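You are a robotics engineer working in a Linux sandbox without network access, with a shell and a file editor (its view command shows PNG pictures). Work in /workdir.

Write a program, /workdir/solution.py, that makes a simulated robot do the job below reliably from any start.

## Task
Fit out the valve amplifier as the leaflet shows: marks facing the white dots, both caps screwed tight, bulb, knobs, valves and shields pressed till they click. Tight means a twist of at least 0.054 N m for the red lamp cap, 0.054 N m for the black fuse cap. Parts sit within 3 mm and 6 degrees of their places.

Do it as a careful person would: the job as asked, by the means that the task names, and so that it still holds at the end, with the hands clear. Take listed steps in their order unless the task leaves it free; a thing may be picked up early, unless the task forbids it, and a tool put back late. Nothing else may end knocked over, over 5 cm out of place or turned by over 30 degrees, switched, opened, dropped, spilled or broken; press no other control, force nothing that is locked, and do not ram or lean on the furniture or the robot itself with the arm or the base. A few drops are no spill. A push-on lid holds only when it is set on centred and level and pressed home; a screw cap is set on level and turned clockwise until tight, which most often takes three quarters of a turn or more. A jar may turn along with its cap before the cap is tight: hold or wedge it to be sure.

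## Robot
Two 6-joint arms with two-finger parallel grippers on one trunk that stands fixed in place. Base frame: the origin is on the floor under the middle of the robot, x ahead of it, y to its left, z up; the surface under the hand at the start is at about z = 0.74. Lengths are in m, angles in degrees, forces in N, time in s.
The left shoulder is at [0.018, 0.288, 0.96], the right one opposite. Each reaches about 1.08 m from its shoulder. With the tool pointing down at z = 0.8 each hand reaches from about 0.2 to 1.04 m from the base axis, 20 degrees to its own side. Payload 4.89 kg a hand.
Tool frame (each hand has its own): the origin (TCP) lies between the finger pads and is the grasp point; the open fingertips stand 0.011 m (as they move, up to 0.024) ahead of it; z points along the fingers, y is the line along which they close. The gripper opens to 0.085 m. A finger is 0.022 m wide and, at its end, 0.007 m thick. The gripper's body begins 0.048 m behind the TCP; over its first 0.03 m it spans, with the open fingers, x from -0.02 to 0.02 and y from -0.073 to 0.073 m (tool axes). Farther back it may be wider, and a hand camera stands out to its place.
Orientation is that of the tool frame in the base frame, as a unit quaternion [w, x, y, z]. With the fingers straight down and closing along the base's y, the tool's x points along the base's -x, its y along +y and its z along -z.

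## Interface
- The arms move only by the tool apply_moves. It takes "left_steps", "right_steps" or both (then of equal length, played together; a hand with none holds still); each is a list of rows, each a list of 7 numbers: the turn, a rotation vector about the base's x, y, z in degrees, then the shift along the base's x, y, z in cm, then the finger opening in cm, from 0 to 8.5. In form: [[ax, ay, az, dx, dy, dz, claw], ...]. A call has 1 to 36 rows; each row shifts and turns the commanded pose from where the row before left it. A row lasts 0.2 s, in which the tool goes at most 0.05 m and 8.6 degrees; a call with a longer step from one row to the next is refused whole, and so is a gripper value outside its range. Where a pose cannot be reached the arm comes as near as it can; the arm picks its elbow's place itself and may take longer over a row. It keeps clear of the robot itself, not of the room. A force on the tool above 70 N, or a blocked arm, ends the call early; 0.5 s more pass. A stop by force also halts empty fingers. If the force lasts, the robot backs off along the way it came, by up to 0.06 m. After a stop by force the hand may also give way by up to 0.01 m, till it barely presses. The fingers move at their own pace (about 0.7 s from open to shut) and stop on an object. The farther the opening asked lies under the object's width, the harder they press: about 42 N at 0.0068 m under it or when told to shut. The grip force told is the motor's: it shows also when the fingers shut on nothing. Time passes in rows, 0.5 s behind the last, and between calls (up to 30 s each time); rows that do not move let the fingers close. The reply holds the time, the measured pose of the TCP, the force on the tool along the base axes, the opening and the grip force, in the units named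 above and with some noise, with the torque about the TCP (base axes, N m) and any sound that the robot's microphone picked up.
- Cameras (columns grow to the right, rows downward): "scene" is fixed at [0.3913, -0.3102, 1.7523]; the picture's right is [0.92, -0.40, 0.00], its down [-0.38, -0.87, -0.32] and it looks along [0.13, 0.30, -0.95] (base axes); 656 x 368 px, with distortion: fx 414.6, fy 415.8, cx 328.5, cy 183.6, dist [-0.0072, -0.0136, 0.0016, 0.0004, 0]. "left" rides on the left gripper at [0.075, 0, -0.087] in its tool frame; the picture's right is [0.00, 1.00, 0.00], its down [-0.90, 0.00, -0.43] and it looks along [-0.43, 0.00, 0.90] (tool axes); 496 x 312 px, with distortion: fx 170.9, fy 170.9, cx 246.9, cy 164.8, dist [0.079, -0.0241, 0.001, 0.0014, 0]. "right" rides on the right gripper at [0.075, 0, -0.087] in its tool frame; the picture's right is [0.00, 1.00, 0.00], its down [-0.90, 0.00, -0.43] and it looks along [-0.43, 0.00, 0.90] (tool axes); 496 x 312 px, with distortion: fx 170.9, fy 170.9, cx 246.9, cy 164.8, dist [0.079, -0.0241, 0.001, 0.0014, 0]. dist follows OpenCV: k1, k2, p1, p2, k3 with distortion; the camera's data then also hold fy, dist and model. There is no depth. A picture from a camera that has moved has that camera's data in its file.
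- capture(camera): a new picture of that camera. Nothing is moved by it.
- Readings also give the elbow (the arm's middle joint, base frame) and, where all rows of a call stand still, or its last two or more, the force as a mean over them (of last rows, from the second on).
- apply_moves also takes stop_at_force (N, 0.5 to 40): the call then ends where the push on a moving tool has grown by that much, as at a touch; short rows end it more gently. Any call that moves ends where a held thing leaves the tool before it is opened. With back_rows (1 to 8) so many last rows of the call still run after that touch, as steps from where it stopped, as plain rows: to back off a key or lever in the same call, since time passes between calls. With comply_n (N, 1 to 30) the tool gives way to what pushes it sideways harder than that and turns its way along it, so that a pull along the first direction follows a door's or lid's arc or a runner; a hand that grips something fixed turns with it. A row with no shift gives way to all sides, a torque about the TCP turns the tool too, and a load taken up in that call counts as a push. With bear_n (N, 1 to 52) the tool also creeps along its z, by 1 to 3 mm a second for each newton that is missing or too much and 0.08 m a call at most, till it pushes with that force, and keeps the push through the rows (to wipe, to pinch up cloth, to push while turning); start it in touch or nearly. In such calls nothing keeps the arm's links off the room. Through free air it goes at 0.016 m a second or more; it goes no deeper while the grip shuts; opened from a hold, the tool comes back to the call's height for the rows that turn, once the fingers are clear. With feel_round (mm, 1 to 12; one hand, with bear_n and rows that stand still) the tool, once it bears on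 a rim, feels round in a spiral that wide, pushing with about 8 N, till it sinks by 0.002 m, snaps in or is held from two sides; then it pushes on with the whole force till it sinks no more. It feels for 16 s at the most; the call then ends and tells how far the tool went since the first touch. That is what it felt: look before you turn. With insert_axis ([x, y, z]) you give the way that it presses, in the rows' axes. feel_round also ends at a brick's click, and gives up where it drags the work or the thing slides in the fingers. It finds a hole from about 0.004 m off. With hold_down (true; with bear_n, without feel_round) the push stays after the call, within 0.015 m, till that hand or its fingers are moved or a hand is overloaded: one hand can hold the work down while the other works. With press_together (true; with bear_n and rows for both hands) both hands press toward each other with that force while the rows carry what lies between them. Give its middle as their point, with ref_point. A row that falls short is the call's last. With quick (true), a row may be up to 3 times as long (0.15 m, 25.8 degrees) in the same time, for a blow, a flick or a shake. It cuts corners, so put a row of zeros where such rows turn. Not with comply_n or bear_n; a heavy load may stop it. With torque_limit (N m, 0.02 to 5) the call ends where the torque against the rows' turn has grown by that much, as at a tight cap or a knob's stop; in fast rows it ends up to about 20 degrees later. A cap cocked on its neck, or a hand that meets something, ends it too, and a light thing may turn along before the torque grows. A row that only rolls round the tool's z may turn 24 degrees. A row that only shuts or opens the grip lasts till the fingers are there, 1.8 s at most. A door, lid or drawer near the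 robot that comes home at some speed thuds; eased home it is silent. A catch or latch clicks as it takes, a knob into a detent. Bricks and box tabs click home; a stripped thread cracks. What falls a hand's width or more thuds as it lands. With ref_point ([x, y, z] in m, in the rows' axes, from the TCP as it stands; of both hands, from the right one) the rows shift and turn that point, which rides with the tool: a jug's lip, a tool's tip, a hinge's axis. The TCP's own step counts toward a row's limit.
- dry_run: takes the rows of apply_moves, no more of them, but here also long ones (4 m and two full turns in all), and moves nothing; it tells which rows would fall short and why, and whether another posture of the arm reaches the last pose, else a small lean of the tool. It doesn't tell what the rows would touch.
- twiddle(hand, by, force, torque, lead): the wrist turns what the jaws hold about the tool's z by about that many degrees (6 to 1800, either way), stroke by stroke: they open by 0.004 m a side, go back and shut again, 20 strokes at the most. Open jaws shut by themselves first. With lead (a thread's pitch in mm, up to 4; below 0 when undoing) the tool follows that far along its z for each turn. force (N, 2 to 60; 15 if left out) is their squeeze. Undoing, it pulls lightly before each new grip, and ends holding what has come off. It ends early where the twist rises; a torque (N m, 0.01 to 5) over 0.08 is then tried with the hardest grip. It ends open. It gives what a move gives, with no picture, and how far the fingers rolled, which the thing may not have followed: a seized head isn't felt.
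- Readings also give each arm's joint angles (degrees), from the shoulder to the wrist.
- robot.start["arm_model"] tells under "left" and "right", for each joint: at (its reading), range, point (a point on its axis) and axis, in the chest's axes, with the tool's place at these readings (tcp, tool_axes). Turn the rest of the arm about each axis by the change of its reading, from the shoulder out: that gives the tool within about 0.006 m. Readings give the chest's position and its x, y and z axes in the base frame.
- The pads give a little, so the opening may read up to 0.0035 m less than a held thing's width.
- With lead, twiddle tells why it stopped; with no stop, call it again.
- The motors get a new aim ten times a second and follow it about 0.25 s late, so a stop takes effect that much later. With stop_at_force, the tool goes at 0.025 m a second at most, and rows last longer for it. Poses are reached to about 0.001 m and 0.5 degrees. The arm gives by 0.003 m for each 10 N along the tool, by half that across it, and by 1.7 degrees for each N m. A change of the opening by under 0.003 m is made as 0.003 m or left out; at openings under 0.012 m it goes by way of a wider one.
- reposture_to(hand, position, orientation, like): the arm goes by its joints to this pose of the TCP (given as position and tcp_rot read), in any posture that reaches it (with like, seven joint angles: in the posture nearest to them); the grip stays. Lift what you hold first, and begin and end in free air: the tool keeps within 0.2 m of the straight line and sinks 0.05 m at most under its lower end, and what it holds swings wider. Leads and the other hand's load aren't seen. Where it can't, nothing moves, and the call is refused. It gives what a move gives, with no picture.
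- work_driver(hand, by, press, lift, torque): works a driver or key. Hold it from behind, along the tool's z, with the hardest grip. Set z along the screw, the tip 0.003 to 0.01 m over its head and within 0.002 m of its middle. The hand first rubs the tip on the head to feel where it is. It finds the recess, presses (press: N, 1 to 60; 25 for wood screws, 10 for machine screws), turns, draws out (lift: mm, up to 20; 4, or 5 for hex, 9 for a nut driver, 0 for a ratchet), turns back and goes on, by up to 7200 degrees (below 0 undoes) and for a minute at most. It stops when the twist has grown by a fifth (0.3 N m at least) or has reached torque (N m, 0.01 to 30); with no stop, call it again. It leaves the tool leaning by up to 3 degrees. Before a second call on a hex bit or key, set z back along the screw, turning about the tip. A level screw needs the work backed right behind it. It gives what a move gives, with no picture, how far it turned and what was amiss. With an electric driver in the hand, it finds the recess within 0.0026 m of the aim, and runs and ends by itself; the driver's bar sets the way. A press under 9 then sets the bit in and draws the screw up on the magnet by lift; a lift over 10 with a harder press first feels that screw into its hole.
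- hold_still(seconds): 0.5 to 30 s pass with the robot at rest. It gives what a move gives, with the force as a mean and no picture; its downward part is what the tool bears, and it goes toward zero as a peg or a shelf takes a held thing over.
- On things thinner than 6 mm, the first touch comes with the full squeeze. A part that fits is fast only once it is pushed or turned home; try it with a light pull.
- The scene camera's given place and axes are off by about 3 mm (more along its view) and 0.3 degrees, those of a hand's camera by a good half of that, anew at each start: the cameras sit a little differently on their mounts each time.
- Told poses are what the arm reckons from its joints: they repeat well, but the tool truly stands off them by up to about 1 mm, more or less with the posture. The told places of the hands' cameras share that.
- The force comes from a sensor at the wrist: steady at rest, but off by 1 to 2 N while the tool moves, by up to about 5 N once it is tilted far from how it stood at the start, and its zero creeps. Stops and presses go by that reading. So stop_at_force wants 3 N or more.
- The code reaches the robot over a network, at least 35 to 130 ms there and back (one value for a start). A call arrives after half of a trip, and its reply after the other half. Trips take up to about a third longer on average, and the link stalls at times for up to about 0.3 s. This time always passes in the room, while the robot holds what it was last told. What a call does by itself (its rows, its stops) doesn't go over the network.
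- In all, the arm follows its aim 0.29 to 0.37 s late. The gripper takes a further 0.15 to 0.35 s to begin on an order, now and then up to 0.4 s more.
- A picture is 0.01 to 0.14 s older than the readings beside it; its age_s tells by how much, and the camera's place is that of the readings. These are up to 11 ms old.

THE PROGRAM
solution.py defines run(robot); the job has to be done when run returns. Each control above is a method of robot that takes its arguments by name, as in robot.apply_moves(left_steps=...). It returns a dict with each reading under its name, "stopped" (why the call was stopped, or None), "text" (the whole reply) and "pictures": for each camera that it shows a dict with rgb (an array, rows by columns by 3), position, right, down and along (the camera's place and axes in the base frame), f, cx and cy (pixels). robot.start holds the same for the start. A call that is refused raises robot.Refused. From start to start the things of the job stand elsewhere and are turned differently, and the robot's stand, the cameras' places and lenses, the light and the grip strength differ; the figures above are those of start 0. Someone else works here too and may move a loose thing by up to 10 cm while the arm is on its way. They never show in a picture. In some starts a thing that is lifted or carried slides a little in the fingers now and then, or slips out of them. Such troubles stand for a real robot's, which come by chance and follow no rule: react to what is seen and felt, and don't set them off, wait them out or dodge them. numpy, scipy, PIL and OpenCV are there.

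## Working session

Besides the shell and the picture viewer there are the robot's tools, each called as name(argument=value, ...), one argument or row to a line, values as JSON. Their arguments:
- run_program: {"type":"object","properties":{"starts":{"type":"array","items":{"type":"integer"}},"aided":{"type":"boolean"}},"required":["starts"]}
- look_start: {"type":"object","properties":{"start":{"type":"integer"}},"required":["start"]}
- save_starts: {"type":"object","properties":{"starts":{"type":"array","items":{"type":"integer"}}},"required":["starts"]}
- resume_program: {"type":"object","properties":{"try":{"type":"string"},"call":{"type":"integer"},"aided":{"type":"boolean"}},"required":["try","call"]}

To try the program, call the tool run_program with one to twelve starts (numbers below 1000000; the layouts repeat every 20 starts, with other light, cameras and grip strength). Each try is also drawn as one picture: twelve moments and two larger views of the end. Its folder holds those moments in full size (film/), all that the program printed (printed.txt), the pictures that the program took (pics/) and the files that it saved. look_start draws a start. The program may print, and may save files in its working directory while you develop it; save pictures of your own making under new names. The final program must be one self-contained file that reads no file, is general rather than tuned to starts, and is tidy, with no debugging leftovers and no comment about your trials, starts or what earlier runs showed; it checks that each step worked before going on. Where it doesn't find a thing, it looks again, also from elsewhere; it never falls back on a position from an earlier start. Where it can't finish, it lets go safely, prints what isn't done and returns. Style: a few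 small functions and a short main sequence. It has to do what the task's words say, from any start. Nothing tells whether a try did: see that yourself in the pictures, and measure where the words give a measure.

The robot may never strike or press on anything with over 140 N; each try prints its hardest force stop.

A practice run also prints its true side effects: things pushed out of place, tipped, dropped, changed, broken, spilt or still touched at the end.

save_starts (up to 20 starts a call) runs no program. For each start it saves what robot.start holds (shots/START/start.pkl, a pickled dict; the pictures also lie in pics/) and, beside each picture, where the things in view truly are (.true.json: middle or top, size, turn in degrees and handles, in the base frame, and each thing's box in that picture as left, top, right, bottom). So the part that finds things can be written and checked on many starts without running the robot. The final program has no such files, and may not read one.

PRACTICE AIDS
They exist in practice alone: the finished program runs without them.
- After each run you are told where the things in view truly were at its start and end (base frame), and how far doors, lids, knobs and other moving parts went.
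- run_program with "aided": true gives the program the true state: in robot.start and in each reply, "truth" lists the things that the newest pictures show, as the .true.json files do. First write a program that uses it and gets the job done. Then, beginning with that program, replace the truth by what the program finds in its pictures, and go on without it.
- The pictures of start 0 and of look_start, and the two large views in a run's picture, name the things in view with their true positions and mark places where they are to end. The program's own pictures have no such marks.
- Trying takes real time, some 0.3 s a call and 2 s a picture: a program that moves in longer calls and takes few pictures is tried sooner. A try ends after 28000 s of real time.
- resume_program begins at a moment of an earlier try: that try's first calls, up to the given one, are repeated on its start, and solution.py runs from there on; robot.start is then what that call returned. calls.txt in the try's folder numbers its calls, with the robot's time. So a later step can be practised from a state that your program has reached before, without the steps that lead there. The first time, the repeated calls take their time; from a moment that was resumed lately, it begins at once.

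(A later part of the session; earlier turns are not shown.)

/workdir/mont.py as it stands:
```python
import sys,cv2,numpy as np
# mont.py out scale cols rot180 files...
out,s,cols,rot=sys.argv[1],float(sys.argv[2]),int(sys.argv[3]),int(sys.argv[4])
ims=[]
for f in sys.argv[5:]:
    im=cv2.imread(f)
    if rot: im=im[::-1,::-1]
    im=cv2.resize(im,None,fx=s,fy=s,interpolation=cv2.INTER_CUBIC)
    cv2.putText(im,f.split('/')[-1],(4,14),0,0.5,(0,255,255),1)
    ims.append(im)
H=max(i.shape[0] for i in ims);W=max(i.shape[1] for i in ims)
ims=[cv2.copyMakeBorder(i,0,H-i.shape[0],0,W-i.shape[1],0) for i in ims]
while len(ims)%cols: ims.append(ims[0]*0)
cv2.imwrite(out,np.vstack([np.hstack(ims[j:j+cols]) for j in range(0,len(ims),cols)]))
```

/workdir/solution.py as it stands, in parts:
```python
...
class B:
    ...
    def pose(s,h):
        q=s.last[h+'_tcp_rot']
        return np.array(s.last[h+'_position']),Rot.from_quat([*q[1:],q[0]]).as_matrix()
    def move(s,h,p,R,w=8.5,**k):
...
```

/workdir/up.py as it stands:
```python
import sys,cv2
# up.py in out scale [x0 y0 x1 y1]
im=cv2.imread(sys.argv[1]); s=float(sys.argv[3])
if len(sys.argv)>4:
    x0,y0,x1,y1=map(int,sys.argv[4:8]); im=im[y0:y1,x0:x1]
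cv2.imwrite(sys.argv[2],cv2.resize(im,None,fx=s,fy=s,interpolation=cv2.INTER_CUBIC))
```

View /workdir/v/a.png

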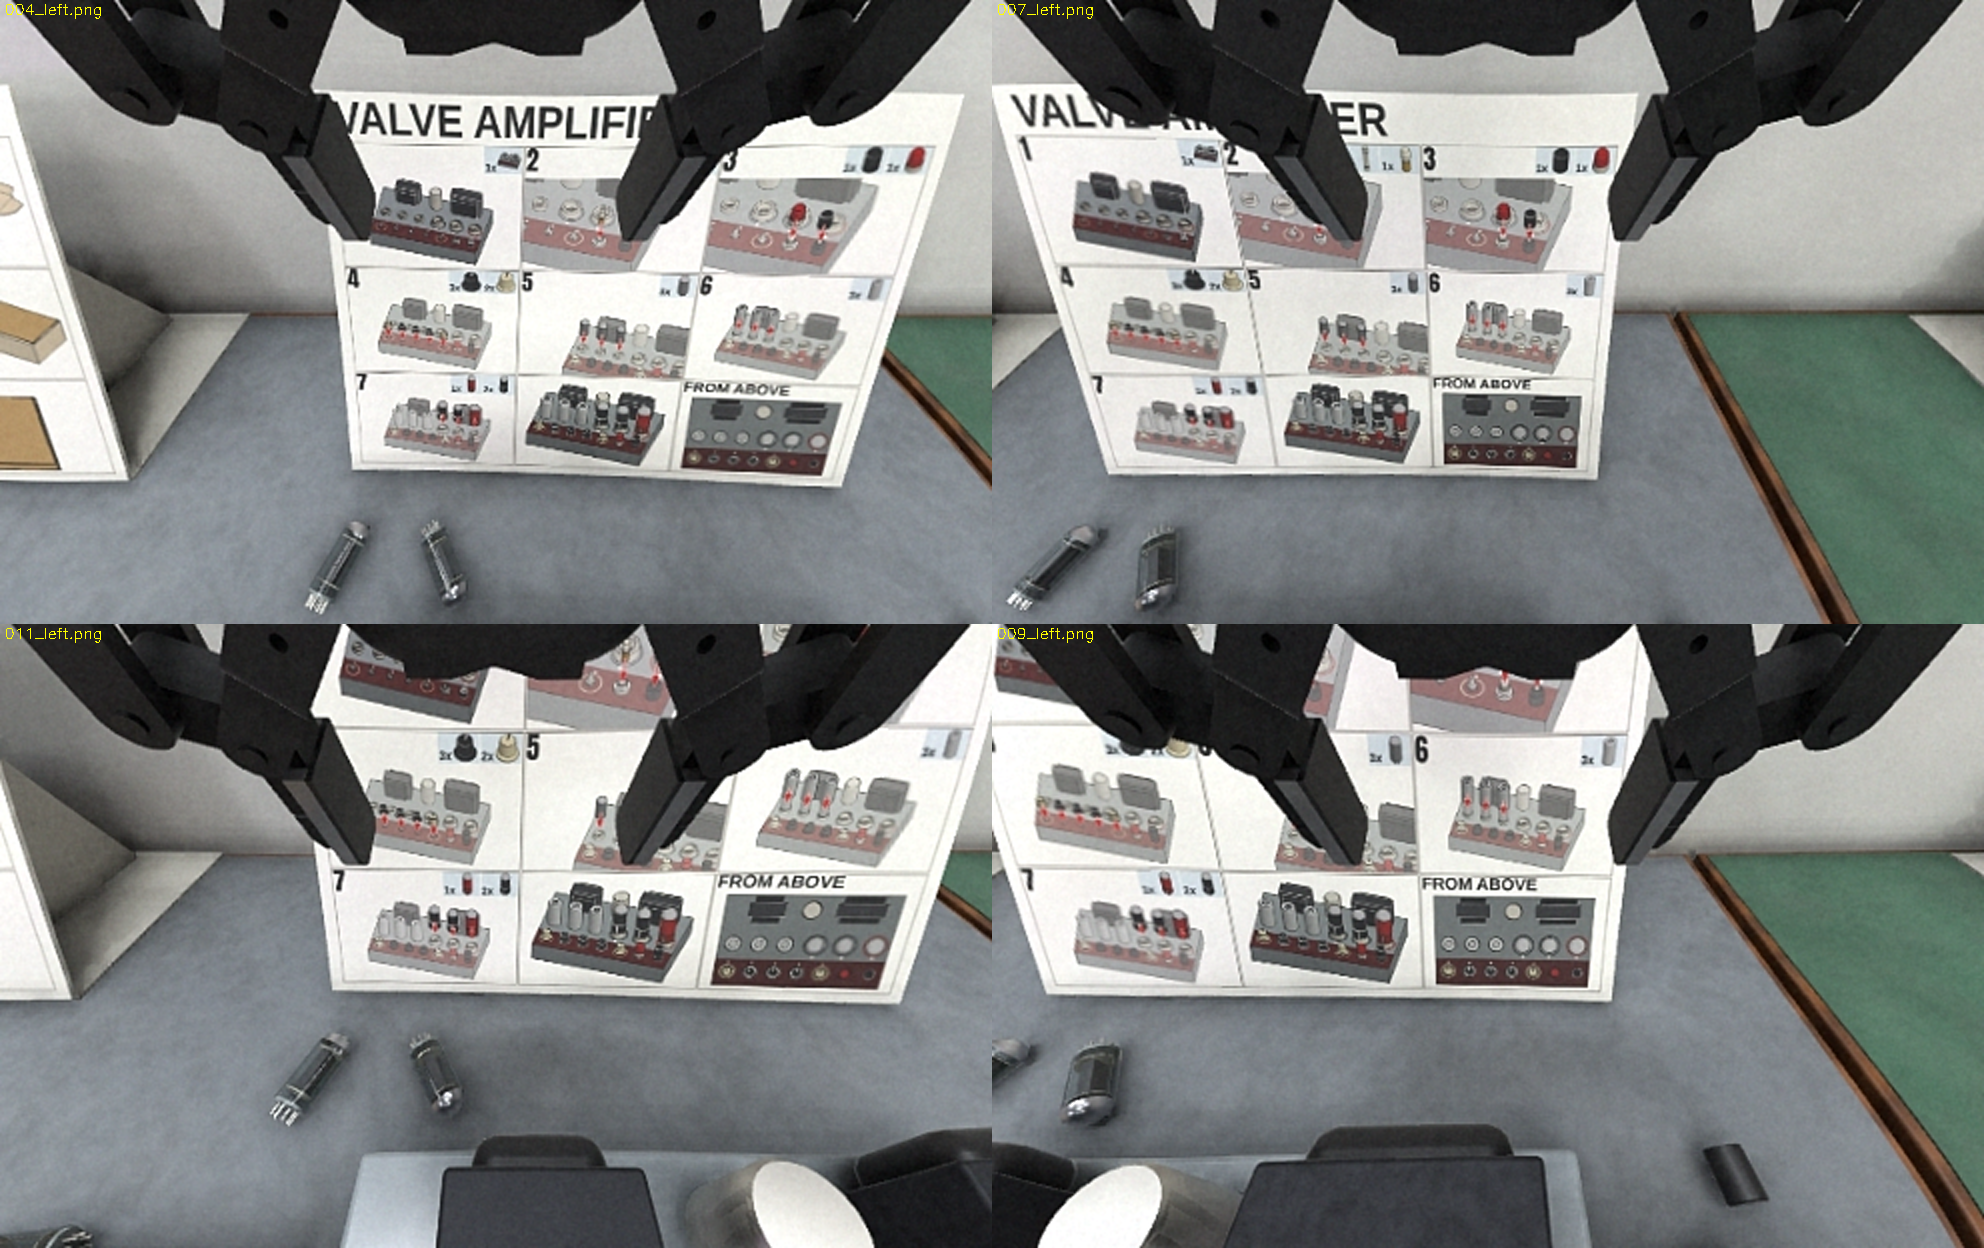

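View /workdir/v/b.png

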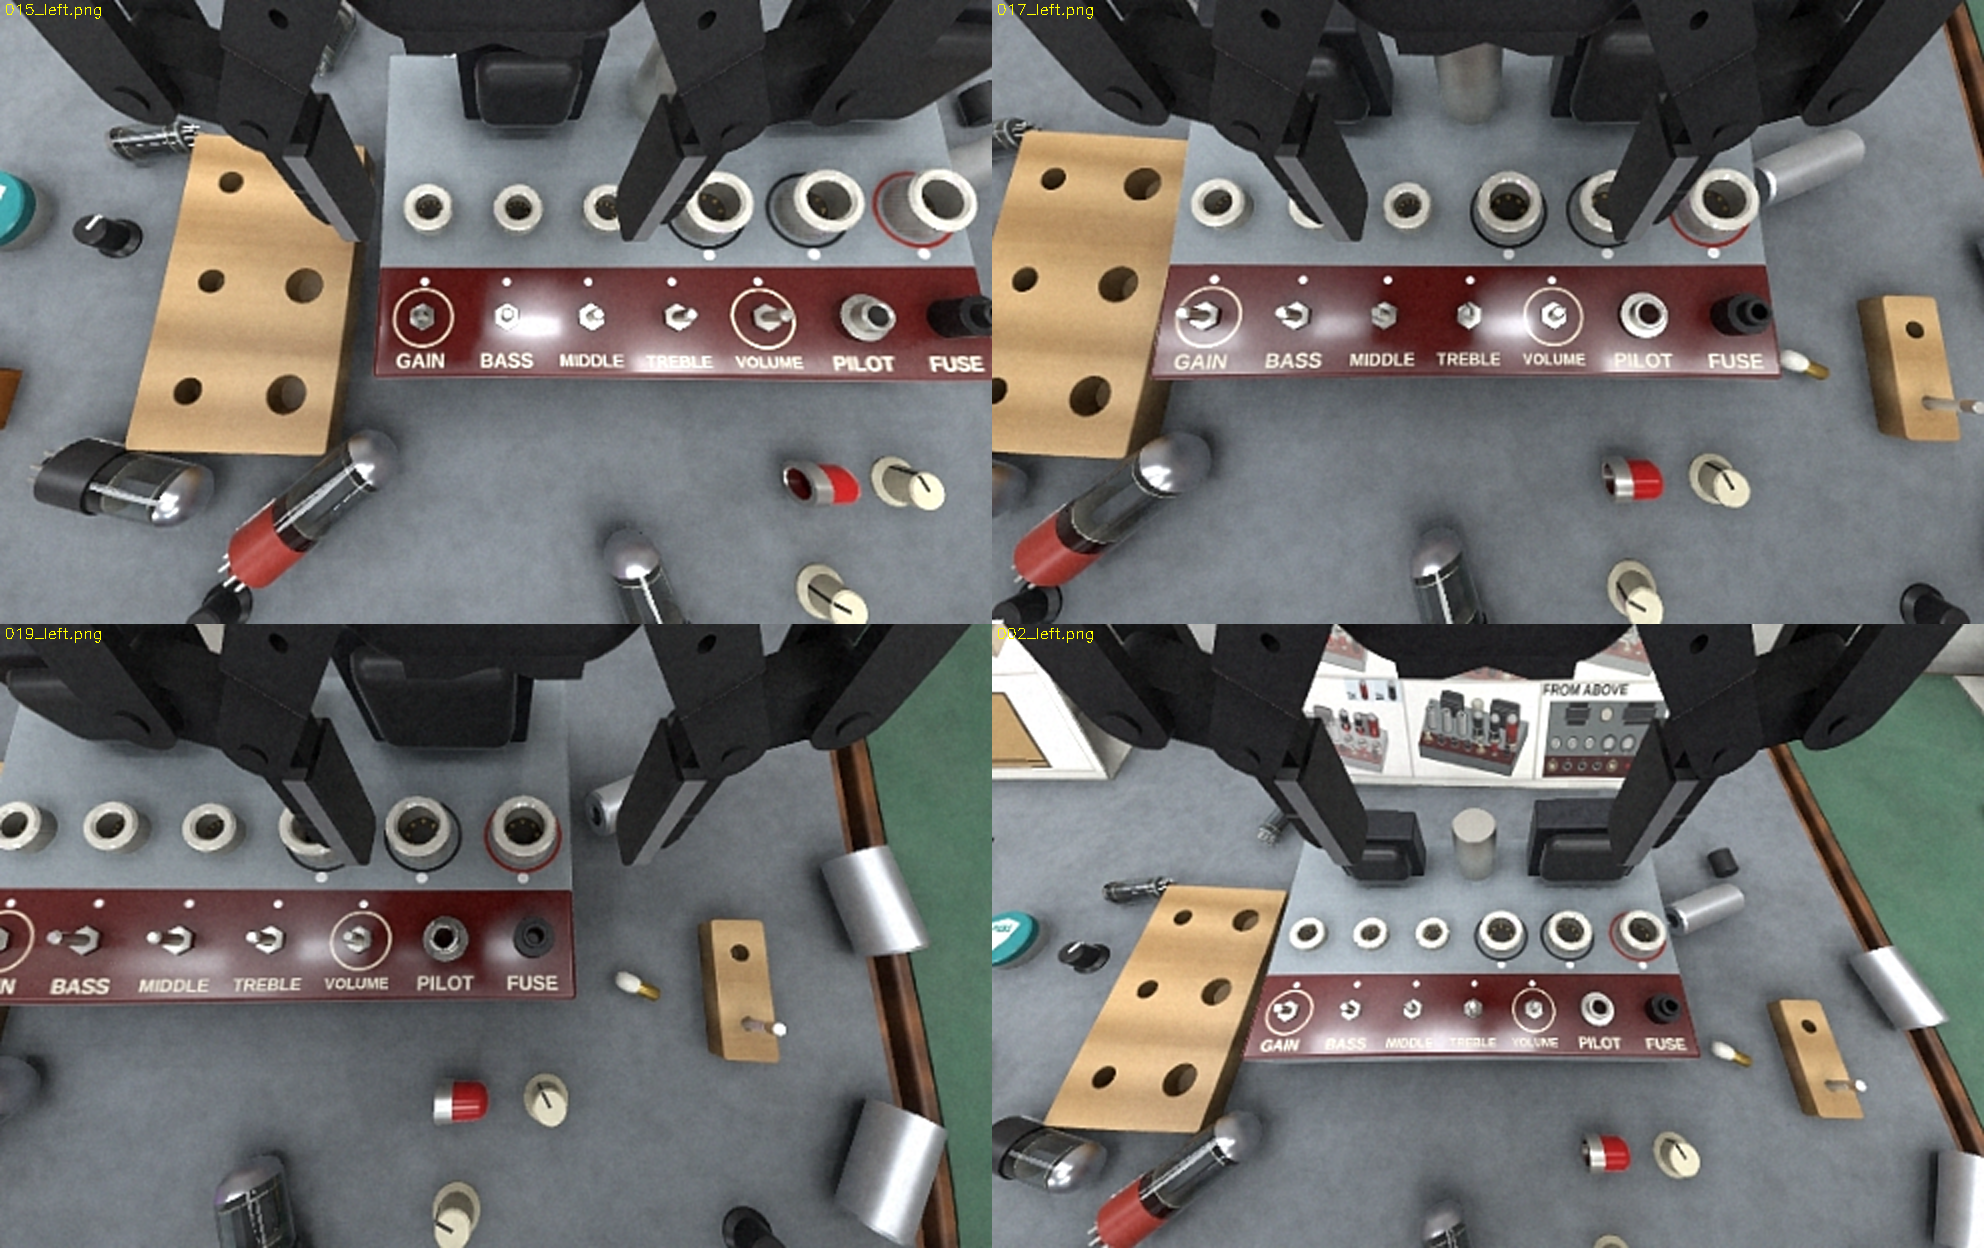

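View /workdir/v/c.png

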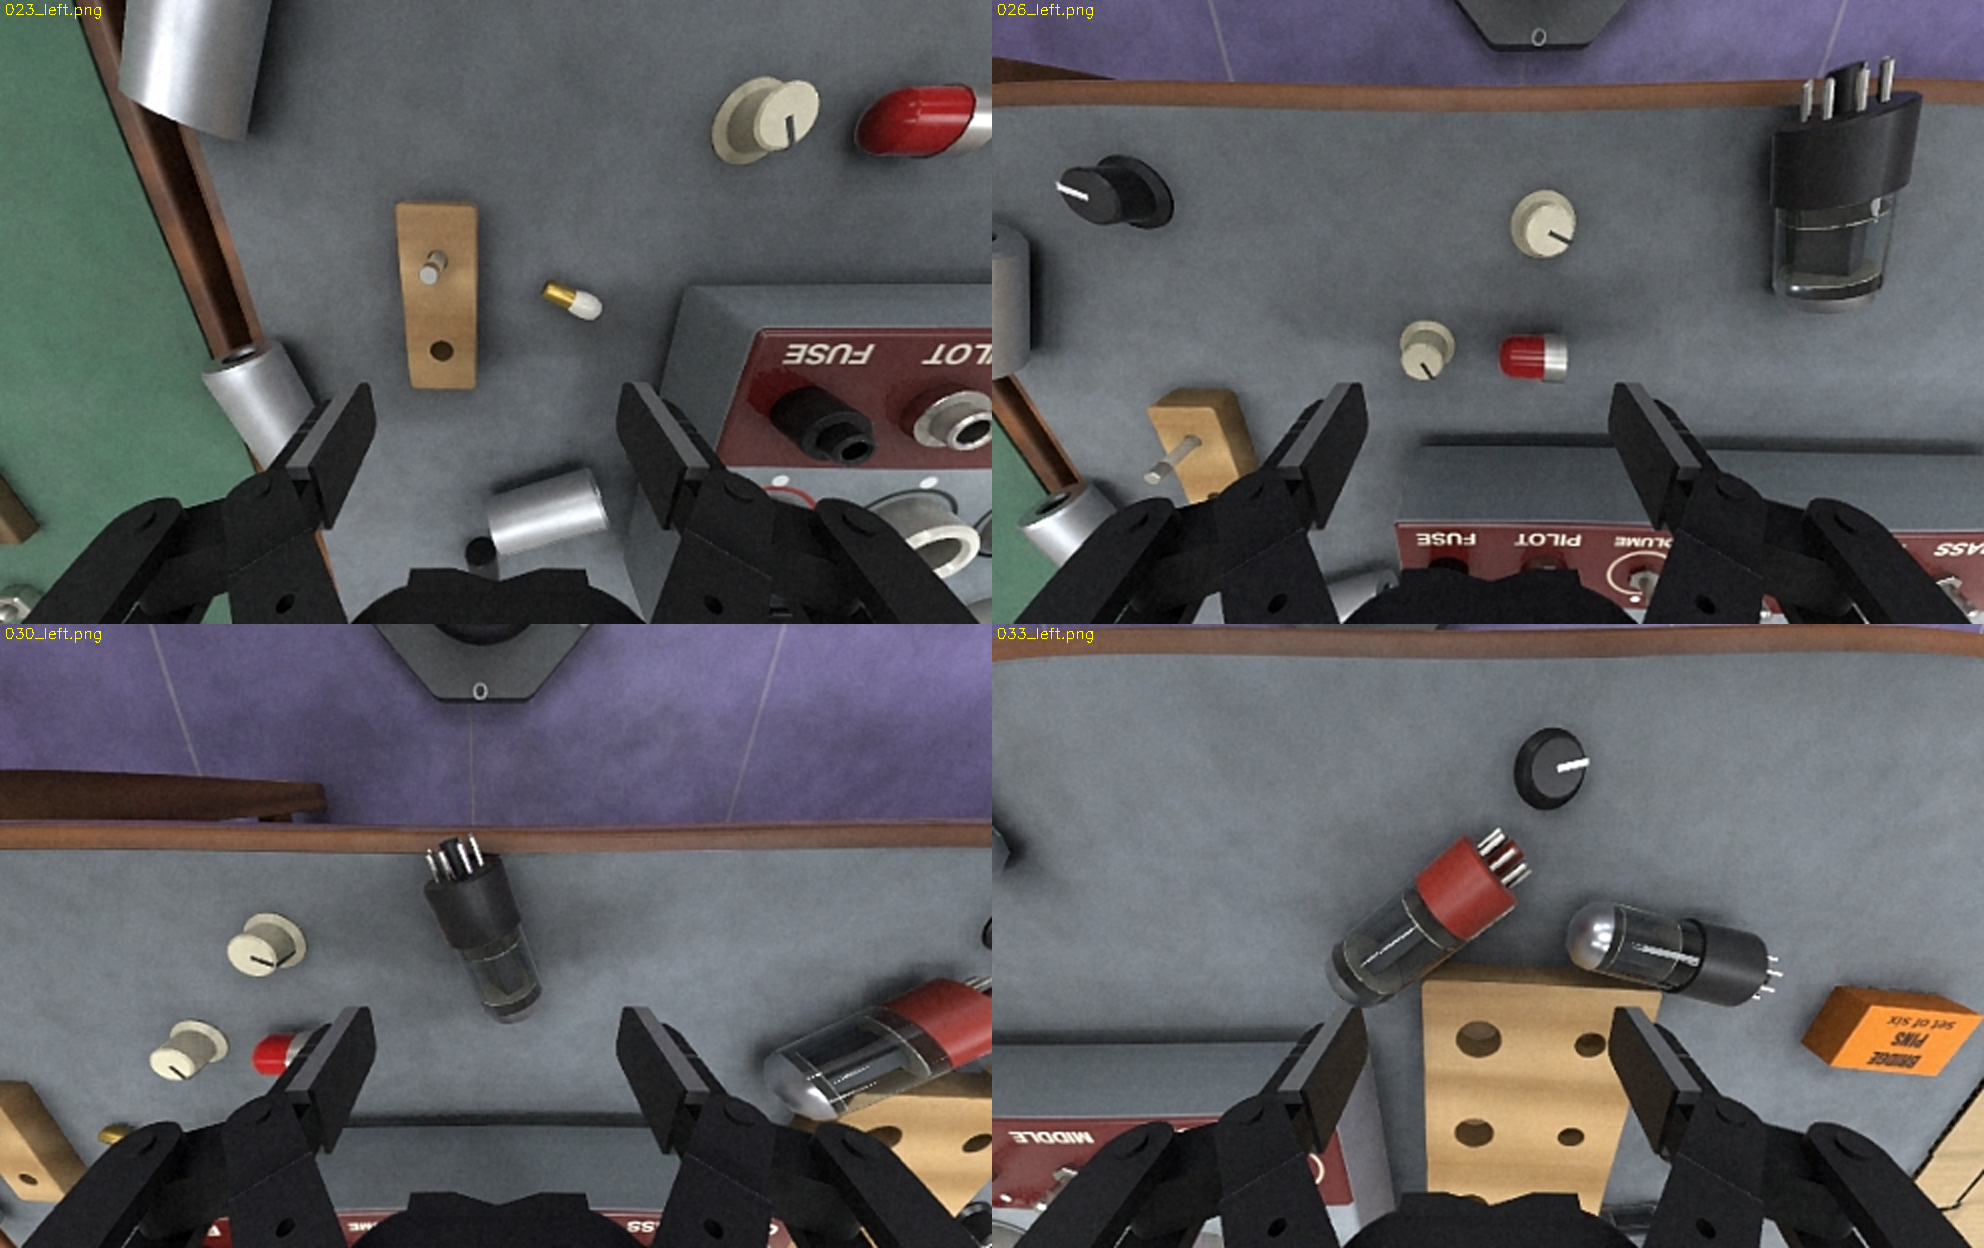

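```bash
cd /workdir
cat > geo.py <<'E'
import numpy as np, cv2, json
class Cam:
    def __init__(s,d):
        s.p=np.array(d['position'],float); R=np.array([d['right'],d['down'],d['along']],float).T
        u,_,vt=np.linalg.svd(R); s.R=u@vt
        s.K=np.array([[d['f'],0,d['cx']],[0,d.get('fy',d['f']),d['cy']],[0,0,1.]]); s.D=np.array(d['dist'],float)
        s.rgb=d.get('rgb')
    def proj(s,P):
        P=np.asarray(P,float); q=(P-s.p)@s.R
        z=np.maximum(q[...,2],1e-4); x=q[...,0]/z; y=q[...,1]/z; r2=x*x+y*y
        k1,k2,p1,p2,k3=s.D; r2c=np.minimum(r2,3.2)
        k=1+k1*r2c+k2*r2c**2
        xd=x*k+2*p1*x*y+p2*(r2+2*x*x); yd=y*k+p1*(r2+2*y*y)+2*p2*x*y
        return np.stack([s.K[0,0]*xd+s.K[0,2],s.K[1,1]*yd+s.K[1,2]],-1)
    def ray(s,uv):
        uv=np.asarray(uv,float)
        n=cv2.undistortPointsIter(uv.reshape(-1,1,2),s.K,s.D,None,None,(3,50,1e-9)).reshape(uv.shape)
        d=np.concatenate([n,np.ones(n.shape[:-1]+(1,))],-1)@s.R.T
        return d/np.linalg.norm(d,axis=-1,keepdims=True)
    def onz(s,uv,z):
        d=s.ray(uv); return s.p+d*((z-s.p[2])/d[...,2:3])
    def plane(s,o,u,v,nu,nv,res):
        a=(np.arange(nu)-(nu-1)/2)*res; b=(np.arange(nv)-(nv-1)/2)*res
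        P=np.array(o)+a[None,:,None]*np.array(u)+b[:,None,None]*np.array(v)
        m=s.proj(P).astype(np.float32)
        return cv2.remap(s.rgb,m[...,0],m[...,1],cv2.INTER_CUBIC)
def load(f):
    f=f.replace('.png','')
    d=json.load(open(f+'.json')); d['rgb']=cv2.imread(f+'.png')[...,::-1].copy(); return Cam(d)
def tri(cams,uvs):
    A=np.zeros((3,3));b=np.zeros(3)
    for c,uv in zip(cams,uvs):
        d=c.ray(np.array(uv,float)); M=np.eye(3)-np.outer(d,d); A+=M; b+=M@c.p
    P=np.linalg.solve(A,b)
    return P,[np.round(c.proj(P)-uv,1) for c,uv in zip(cams,uvs)]
def save(f,rgb): cv2.imwrite(f,np.ascontiguousarray(rgb[...,::-1]))
E
python3 -c "
from geo import *
P='runs/003_start0/pics/'
c={k:load(P+k+'_left') for k in ('015','017','019','002')}
off={'015':(0,0),'017':(992,0),'019':(0,624),'002':(992,624)}
def px(k,x,y): return (495.75-(x-off[k][0])/2, 311.75-(y-off[k][1])/2)
def T(name,**o):
    ks=[k[1:] for k in o]; p,r=tri([c[k] for k in ks],[px(k,*o['a'+k]) for k in ks]); print(name,np.round(p,4),np.round(r,1).tolist())
T('dotgain',a015=(425,282),a017=(1214,279),a002=(1297,985))
T('dotvol',a015=(758,282),a017=(1551,281),a019=(364,903),a002=(1532,983))
T('dotrect',a017=(1714,253),a019=(523,878),a002=(1643,965))
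T('s1',a015=(428,206),a017=(1218,202),a002=(1306,933))
T('s3',a017=(1407,206),a019=(211,827),a002=(1432,932))
T('rect',a015=(945,203),a017=(1727,199),a019=(524,824),a002=(1642,929))
T('pilot',a015=(877,317),a017=(1648,313),a019=(448,940),a002=(1601,1006))
T('fuse',a017=(1754,313),a019=(535,936),a002=(1668,1004))
T('shaftvol',a015=(787,316),a017=(1558,313),a019=(349,937))
T('fusetop',a019=(780,1029),a002=(1861,1085))
T('hole1',a015=(304,285),a017=(1118,284),a002=(1216,991))
T('holeb',a017=(1914,330),a019=(739,952),a002=(1809,1026))
"
```

```text
dotgain [0.6095 0.1367 0.7925] [[-0.1, 0.3], [-0.1, -0.3], [0.1, -0.0]]
dotvol [ 0.6101 -0.0312  0.7915] [[0.1, 0.4], [-0.2, 0.4], [0.1, -0.5], [0.0, -0.2]]
dotrect [ 0.624  -0.1132  0.7924] [[0.0, 0.1], [0.0, 0.0], [-0.0, -0.1]]
s1 [0.6472 0.1354 0.7989] [[0.2, -0.2], [0.5, -0.0], [-0.5, 0.2]]
s3 [0.6479 0.0435 0.7974] [[0.2, 0.3], [-0.0, 0.0], [-0.1, -0.2]]
rect [ 0.6469 -0.1129  0.8046] [[-0.8, 2.0], [1.0, -0.2], [0.2, -1.1], [-0.6, -0.5]]
pilot [ 0.5917 -0.0757  0.7994] [[0.2, 0.4], [-0.8, -0.5], [0.1, 1.2], [0.2, -0.8]]
fuse [ 0.5919 -0.1171  0.8075] [[0.1, 0.6], [0.3, 0.5], [-0.4, -0.8]]
shaftvol [ 0.5912 -0.0312  0.8053] [[0.0, 0.3], [0.0, -0.1], [-0.0, -0.2]]
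fusetop [ 0.5487 -0.2409  0.7794] [[0.0, 0.0], [-0.0, -0.0]]
hole1 [0.6139 0.2145 0.7604] [[0.1, -0.1], [0.1, 0.1], [-0.1, -0.0]]
holeb [ 0.5887 -0.2425  0.7563] [[-0.2, 0.2], [-0.2, -0.2], [0.3, -0.0]]
```

```bash
cd /workdir; cat > lab.py <<'E'
import numpy as np, pickle, re
from scipy.spatial.transform import Rotation as Rot
from geo import *
np.set_printoptions(precision=4,suppress=True,linewidth=160)
DOWN=np.diag([-1.,1,-1])
def rz(a): return Rot.from_euler('z',a,degrees=True).as_matrix()
def ry(a): return Rot.from_euler('y',a,degrees=True).as_matrix()
def rx(a): return Rot.from_euler('x',a,degrees=True).as_matrix()
def tip(w): return 0.011+np.sqrt(.0575**2-(w/2-.0057)**2)-.044
def extra(t):
    return ' | '.join(l for l in t.split('\n') if not re.match(r'(time|left_|right_|chest|left joints|right joints)',l))
class Arm:
    def __init__(s,r,h):
        s.r=r; s.h=h; s.last=r.start; s.w=s.last[h+'_gripper_width']*100; s.w=min(s.w,8.5)
    def pose(s):
        q=s.last[s.h+'_tcp_rot']
        return np.array(s.last[s.h+'_position']),Rot.from_quat([*q[1:],q[0]]).as_matrix()
    def show(s,tag,p=None):
        L=s.last;h=s.h
        print(tag,'t',L['time'],L[h+'_position'],'' if p is None else np.round((s.pose()[0]-p)*1e3,1),'F',L[h+'_wrist_force'],'T',L[h+'_wrist_torque'],'w',L[h+'_gripper_width'],L[h+'_grip_force'],L['stopped'],extra(L['text']))
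    def rows(s,rows,tag='rows',**k):
        s.last=s.r.apply_moves(**{s.h+'_steps':[list(map(float,r)) for r in rows]},**k); s.show(tag)
    def move(s,p,R=None,w=None,step=4,tag='move',still=0,**k):
        p0,R0=s.pose()
        if R is None: R=R0
        if w is not None: s.w=w
        rv=Rot.from_matrix(R@R0.T).as_rotvec(degrees=True); d=(np.array(p)-p0)*100
        n=int(max(1,np.ceil(np.linalg.norm(rv)/8),np.ceil(np.linalg.norm(d)/step)))
        rows=[[*map(float,rv/n),*map(float,d/n),s.w]]*n+[[0,0,0,0,0,0,s.w]]*still
        for i in range(0,len(rows),36):
            s.last=s.r.apply_moves(**{s.h+'_steps':rows[i:i+36]},**k)
        s.show(tag,np.array(p))
    def by(s,d,**k): s.move(s.pose()[0]+np.array(d),**k)
    def grip(s,w):
        s.w=w; s.rows([[0,0,0,0,0,0,w]]*2,tag='grip')
    def cap(s): 
        x=s.r.capture(camera=s.h); s.truth=x.get('truth'); return Cam(x['pictures'][s.h])
    def look(s,target,R,dist,**k):
        # put camera so that its axis hits target
        al=R@np.array([-0.43,0,0.903]); c=np.array(target)-al*dist
        s.move(c-R@np.array([0.075,0,-0.087]),R,**k); return s.cap()
def truth(robot,*names):
    x=robot.capture(camera='scene')
    for t in x.get('truth',[]):
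        if any(n in t['name'] for n in names): print('  TRUTH',t['name'],t['centre'],t['size'],t['yaw'],t['tilt'],t['foot_top_z'])
    return x.get('truth')
E
cat > solution.py <<'E'
import sys; sys.path.insert(0,'/workdir')
from lab import *
def run(robot):
    L=Arm(robot,'left'); Rr=Arm(robot,'right')
    Rr.move([0.45,-0.6,1.05],DOWN)
    L.move([0.62,0.0,0.95],DOWN)
    for i in range(3): L.rows([[0,0,0,0,0,0,8.5]])
    for i in range(4): L.rows([[0,0,0,0.03,0,0,8.5]])
    L.last=robot.hold_still(seconds=1); L.show('hold')
    for i in range(3): L.move([0.62,0.0,0.95],DOWN)
    print(robot.dry_run(left_steps=[[0,0,0,0,-80,0,8.5],[0,0,0,0,-40,0,8.5]]))
    print(robot.dry_run(left_steps=[[0,0,170,0,0,0,8.5],[0,0,60,0,0,0,8.5]]))
    # chassis survey
    for y in (0.12,0.04,-0.04,-0.11):
        L.move([0.66,y,0.845],DOWN); L.cap()
    L.move([0.62,0.0,0.9],DOWN)
    for y in (-0.10,-0.03,0.1):
        L.move([0.575,y,0.835],ry(-55)@DOWN); L.cap()
    L.move([0.6,0.0,0.92],DOWN)
    for a in (90,-90,0):
        L.move([0.62,0.0,0.92],rz(a)@DOWN); L.cap()
    L.move([0.75,0.0,0.95],ry(20)@DOWN); L.cap()
    L.move([0.82,0.0,0.95],ry(20)@DOWN); L.cap()
    L.move([0.5,0.1,0.95],DOWN,w=0)
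    L.move([0.5,0.1,0.78],DOWN)
    L.cap()
    L.move([0.5,0.1,0.755],DOWN,step=0.2,stop_at_force=4)
    L.by([0,0,0.1])
    L.move([0.58,0.075,0.87],DOWN)
    L.move([0.58,0.075,0.83],DOWN)
    L.move([0.58,0.075,0.805],DOWN,step=0.2,stop_at_force=4)
    L.by([0,0,0.1])
E
```

```text
(no output)
```

run_program(
  starts=[0],
  aided=true,
)

```text
start 0: the program ran to its end; ended at 56 s after 50 calls; force stops 0; side effects: none; picture: runs/004_start0/film.png
truly, at the start (base frame, m): mains fuse middle [0.547, -0.242, 0.761], turned -92.0 degrees; small valve middle [0.788, 0.139, 0.75], turned -149.0 degrees; valve shield middle [0.475, -0.303, 0.755], turned 75.0 degrees; small valve middle [0.708, 0.316, 0.75], turned 100.0 degrees; valve shield middle [0.686, -0.191, 0.755], turned 36.0 degrees; small valve middle [0.789, 0.214, 0.75], turned -21.0 degrees; valve shield middle [0.617, -0.321, 0.755], turned 116.0 degrees; power valve middle [0.507, 0.294, 0.755], turned -26.0 degrees; power valve middle [0.44, 0.018, 0.756], turned 106.0 degrees; rectifier valve middle [0.494, 0.195, 0.756], turned -141.0 degrees; cream amplifier knob middle [0.447, -0.078, 0.749], turned -25.0 degrees; black amplifier knob middle [0.646, 0.338, 0.749], turned -120.0 degrees; black amplifier knob middle [0.437, -0.235, 0.749], turned 157.0 degrees; black amplifier knob middle [0.44, 0.243, 0.749], turned 11.0 degrees; cream amplifier knob middle [0.502, -0.129, 0.749], turned -63.0 degrees; pilot bulb middle [0.567, -0.186, 0.745], turned 166.0 degrees
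truly, at the end (base frame, m): mains fuse middle [0.547, -0.242, 0.761], turned -92.0 degrees; small valve middle [0.788, 0.139, 0.75], turned -149.0 degrees; valve shield middle [0.475, -0.303, 0.755], turned 75.0 degrees; valve shield middle [0.686, -0.191, 0.755], turned 36.0 degrees; small valve middle [0.789, 0.214, 0.75], turned -21.0 degrees; valve shield middle [0.617, -0.321, 0.755], turned 116.0 degrees; power valve middle [0.507, 0.294, 0.755], turned -26.0 degrees; power valve middle [0.44, 0.018, 0.756], turned 106.0 degrees; rectifier valve middle [0.494, 0.195, 0.756], turned -141.0 degrees; cream amplifier knob middle [0.447, -0.078, 0.749], turned -25.0 degrees; black amplifier knob middle [0.646, 0.338, 0.749], turned -120.0 degrees; black amplifier knob middle [0.437, -0.235, 0.749], turned 157.0 degrees; black amplifier knob middle [0.44, 0.243, 0.749], turned 11.0 degrees; cream amplifier knob middle [0.502, -0.129, 0.749], turned -63.0 degrees; pilot bulb middle [0.567, -0.186, 0.745], turned 166.0 degrees; red lamp cap middle [0.503, -0.08, 0.75], turned 0.0 degrees
0.05, -0.11] w 0.085 0.1 None 
move t 25.9 [0.5744, 0.1001, 0.834] [-0.6  0.1 -1. ] F [0.8, 1.2, -0.8] T [-0.11, 0.02, -0.11] w 0.085 0.1 None 
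move t 28.0 [0.6006, 0.0006, 0.921] [0.6 0.6 1. ] F [0.5, -0.2, 0.5] T [0.02, 0.05, 0.0] w 0.085 0.1 None 
move t 31.0 [0.6198, -0.0013, 0.9187] [-0.2 -1.3 -1.3] F [-0.2, -0.2, 0.3] T [0.0, -0.05, 0.02] w 0.085 0.1 None 
move t 36.3 [0.6199, 0.001, 0.9213] [-0.1  1.   1.3] F [0.0, 0.0, 0.0] T [-0.03, -0.02, 0.01] w 0.085 0.1 None 
move t 39.4 [0.6193, 0.0001, 0.9201] [-0.7  0.1  0.1] F [-0.3, 0.5, -0.2] T [-0.08, -0.05, 0.01] w 0.085 0.1 None 
move t 41.2 [0.7512, 0.0001, 0.9505] [1.2 0.1 0.5] F [0.3, 0.1, 0.2] T [-0.03, -0.01, -0.01] w 0.085 0.1 None 
move t 42.1 [0.7544, 0.0006, 0.9494] [-65.6   0.6  -0.6] F [0.2, -0.8, 0.3] T [0.06, -0.04, -0.03] w 0.085 0.0 None left hand out of reach, approached as far as the arm can: row 1 (row 1: joint 3 at its end (1 is at the shoulder); short by 0.031 m and 0.0 degrees)
move t 44.5 [0.5, 0.1002, 0.9499] [ 0.   0.2 -0.1] F [0.2, 0.5, -0.1] T [-0.08, -0.02, 0.0] w 0.0 33.9 None 
move t 46.2 [0.5001, 0.0996, 0.7806] [ 0.1 -0.4  0.6] F [-0.1, 0.0, 0.6] T [-0.03, -0.03, 0.02] w 0.0 33.5 None 
move t 48.9 [0.4999, 0.0998, 0.7645] [-0.1 -0.2  9.5] F [-0.7, 0.2, 1.0] T [-0.03, -0.09, 0.02] w 0.0 34.0 stopped in row 10 (left hand): the force on the tool changed by as much as was asked; the commanded pose now lies on the row's line, as far along as the tool got stopped in row 10 (left hand): the force on the tool changed by as much as was asked; the commanded pose now lies on the row's line, as far along as the tool got
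move t 50.1 [0.4991, 0.0999, 0.8649] [-0.8  0.1  0.4] F [-0.3, -0.3, -0.3] T [0.01, -0.05, 0.0] w 0.0 33.9 None 
move t 51.3 [0.5814, 0.0747, 0.8692] [ 1.4 -0.3 -0.8] F [0.0, 0.1, -0.1] T [-0.04, -0.03, 0.03] w 0.0 33.5 None 
move t 52.2 [0.5799, 0.0753, 0.8307] [-0.1  0.3  0.7] F [0.3, -0.6, 0.4] T [0.07, 0.04, 0.02] w 0.0 33.9 None 
move t 54.8 [0.5799, 0.0753, 0.8147] [-0.1  0.3  9.7] F [0.1, 0.1, 0.6] T [-0.03, 0.01, 0.01] w 0.0 33.7 stopped in row 10 (left hand): the force on the tool changed by as much as was asked; the commanded pose now lies on the row's line, as far along as the tool got stopped in row 10 (left hand): the force on the tool changed by as much as was asked; the commanded pose now lies on the row's line, as far along as the tool got
move t 56.1 [0.5792, 0.0756, 0.9151] [-0.7  0.3  0.4] F [-0.1, -0.1, -0.2] T [0.0, -0.01, 0.01] w 0.0 33.6 None
```

```bash
cd /workdir; head -22 runs/004_start0/printed.txt | cut -c1-600; ls runs/004_start0/pics/*png | tr '\n' ' '; P=runs/004_start0/pics; F=($(ls $P/*left.png)); python3 mont.py v/a.png 2 2 1 ${F[1]} ${F[4]} ${F[5]} ${F[7]};python3 mont.py v/b.png 2 2 1 ${F[6]} ${F[8]} ${F[11]} ${F[13]}
```

```text
move t 2.0 [0.4498, -0.6001, 1.0496] [-0.2 -0.1 -0.4] F [-0.5, 0.4, -0.2] T [-0.06, -0.06, 0.02] w 0.085 0.0 None 
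move t 3.7 [0.6193, -0.0003, 0.9496] [-0.7 -0.3 -0.4] F [-0.2, 0.2, 0.1] T [-0.07, -0.03, 0.01] w 0.085 0.0 None 
rows t 4.5 [0.6194, 0.0001, 0.9498]  F [-0.1, 0.5, -0.1] T [-0.09, -0.02, 0.01] w 0.085 0.1 None 
rows t 5.4 [0.6194, 0.0001, 0.9498]  F [0.0, 0.4, 0.0] T [-0.08, -0.01, 0.01] w 0.085 0.0 None 
rows t 6.2 [0.6194, 0.0001, 0.9498]  F [-0.1, 0.4, 0.1] T [-0.09, -0.02, 0.01] w 0.085 0.0 None 
rows t 7.1 [0.6202, -0.0002, 0.9498]  F [-0.4, 0.3, 0.1] T [-0.07, -0.07, 0.01] w 0.085 0.0 None 
rows t 8.0 [0.6202, -0.0002, 0.9499]  F [-0.5, 0.6, -0.1] T [-0.12, -0.08, 0.01] w 0.085 0.0 None 
rows t 8.9 [0.6202, -0.0002, 0.9499]  F [-0.5, 0.2, 0.2] T [-0.06, -0.09, 0.0] w 0.085 0.0 None 
rows t 9.7 [0.6217, 0.0, 0.9498]  F [-0.4, -0.4, 0.2] T [0.02, -0.06, 0.01] w 0.085 0.3 None 
hold t 11.3 [0.6217, 0.0, 0.9498]  F [-0.4, -0.1, 0.2] T [-0.03, -0.06, 0.01] w 0.085 0.0 None 
move t 12.1 [0.6196, -0.0001, 0.95] [-0.4 -0.1  0. ] F [-0.2, -0.1, 0.2] T [0.0, -0.04, -0.01] w 0.085 0.0 None 
move t 13.0 [0.6197, -0.0002, 0.95] [-0.3 -0.2  0. ] F [-0.2, -0.1, 0.2] T [0.0, -0.04, 0.02] w 0.085 0.0 None 
move t 13.8 [0.6201, -0.0003, 0.9501] [ 0.1 -0.3  0.1] F [-0.2, 0.4, 0.0] T [-0.09, -0.05, 0.01] w 0.085 0.0 None 
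{'stopped': None, 'text': 'left hand would fall short: row 1, 2 (row 1: joint 3 at its end (1 is at the shoulder); short by 0.521 m and 0.0 degrees; no clear posture reaches the last pose from here)', 'left hand would fall short': 'row 1, 2 (row 1: joint 3 at its end (1 is at the shoulder); short by 0.521 m and 0.0 degrees; no clear posture reaches the last pose from here)', 'truth': [{'name': 'mains fuse', 'centre': [0.547, -0.242, 0.761], 'size': [0.006, 0.006, 0.032], 'yaw': -92.0, 'tilt': 0, 'foot_top_z': [0.745, 0.777]}, {'name': 'small valve', 'centre': [0.788, 0.139, 0.75], 'size': [0.0
{'stopped': None, 'text': 'left hand would fall short: row 1, 2 (row 1: joint 6 at its end (1 is at the shoulder); short by 0.002 m and 21.0 degrees; another posture of the arm reaches the last pose)', 'left hand would fall short': 'row 1, 2 (row 1: joint 6 at its end (1 is at the shoulder); short by 0.002 m and 21.0 degrees; another posture of the arm reaches the last pose)', 'truth': [{'name': 'mains fuse', 'centre': [0.547, -0.242, 0.761], 'size': [0.006, 0.006, 0.032], 'yaw': -92.0, 'tilt': 0, 'foot_top_z': [0.745, 0.777]}, {'name': 'small valve', 'centre': [0.788, 0.139, 0.75], 'size': [0
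move t 15.6 [0.6601, 0.1207, 0.8451] [0.1 0.7 0.1] F [0.1, 0.2, 0.6] T [-0.07, -0.01, 0.01] w 0.085 0.1 None 
move t 16.9 [0.6601, 0.0401, 0.8457] [0.1 0.1 0.7] F [0.1, 0.4, 0.1] T [-0.08, 0.0, 0.02] w 0.085 0.0 None 
move t 18.2 [0.6593, -0.04, 0.8445] [-0.7  0.  -0.5] F [-0.3, 0.7, 0.1] T [-0.12, -0.06, 0.0] w 0.085 0.0 None 
move t 19.4 [0.661, -0.1097, 0.8447] [ 1.   0.3 -0.3] F [0.3, 0.1, 0.0] T [-0.03, 0.01, 0.0] w 0.085 0.1 None 
move t 20.9 [0.6192, -0.0001, 0.8998] [-0.8 -0.1 -0.2] F [0.0, -0.3, -0.1] T [0.03, -0.02, 0.0] w 0.085 0.1 None 
move t 23.2 [0.5756, -0.1011, 0.8346] [ 0.6 -1.1 -0.4] F [0.1, 1.4, -0.8] T [-0.12, -0.02, -0.16] w 0.085 0.1 None 
move t 24.3 [0.5752, -0.0299, 0.8361] [0.2 0.1 1.1] F [0.9, 1.1, -0.8] T [-0.11, 0.05, -0.11] w 0.085 0.1 None 
runs/004_start0/pics/000_left.png runs/004_start0/pics/000_right.png runs/004_start0/pics/000_scene.png runs/004_start0/pics/019_left.png runs/004_start0/pics/022_left.png runs/004_start0/pics/024_left.png runs/004_start0/pics/026_left.png runs/004_start0/pics/030_left.png runs/004_start0/pics/032_left.png runs/004_start0/pics/034_left.png runs/004_start0/pics/038_left.png runs/004_start0/pics/041_left.png runs/004_start0/pics/043_left.png runs/004_start0/pics/045_left.png runs/004_start0/pics/048_left.png runs/004_start0/pics/051_left.png 
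```

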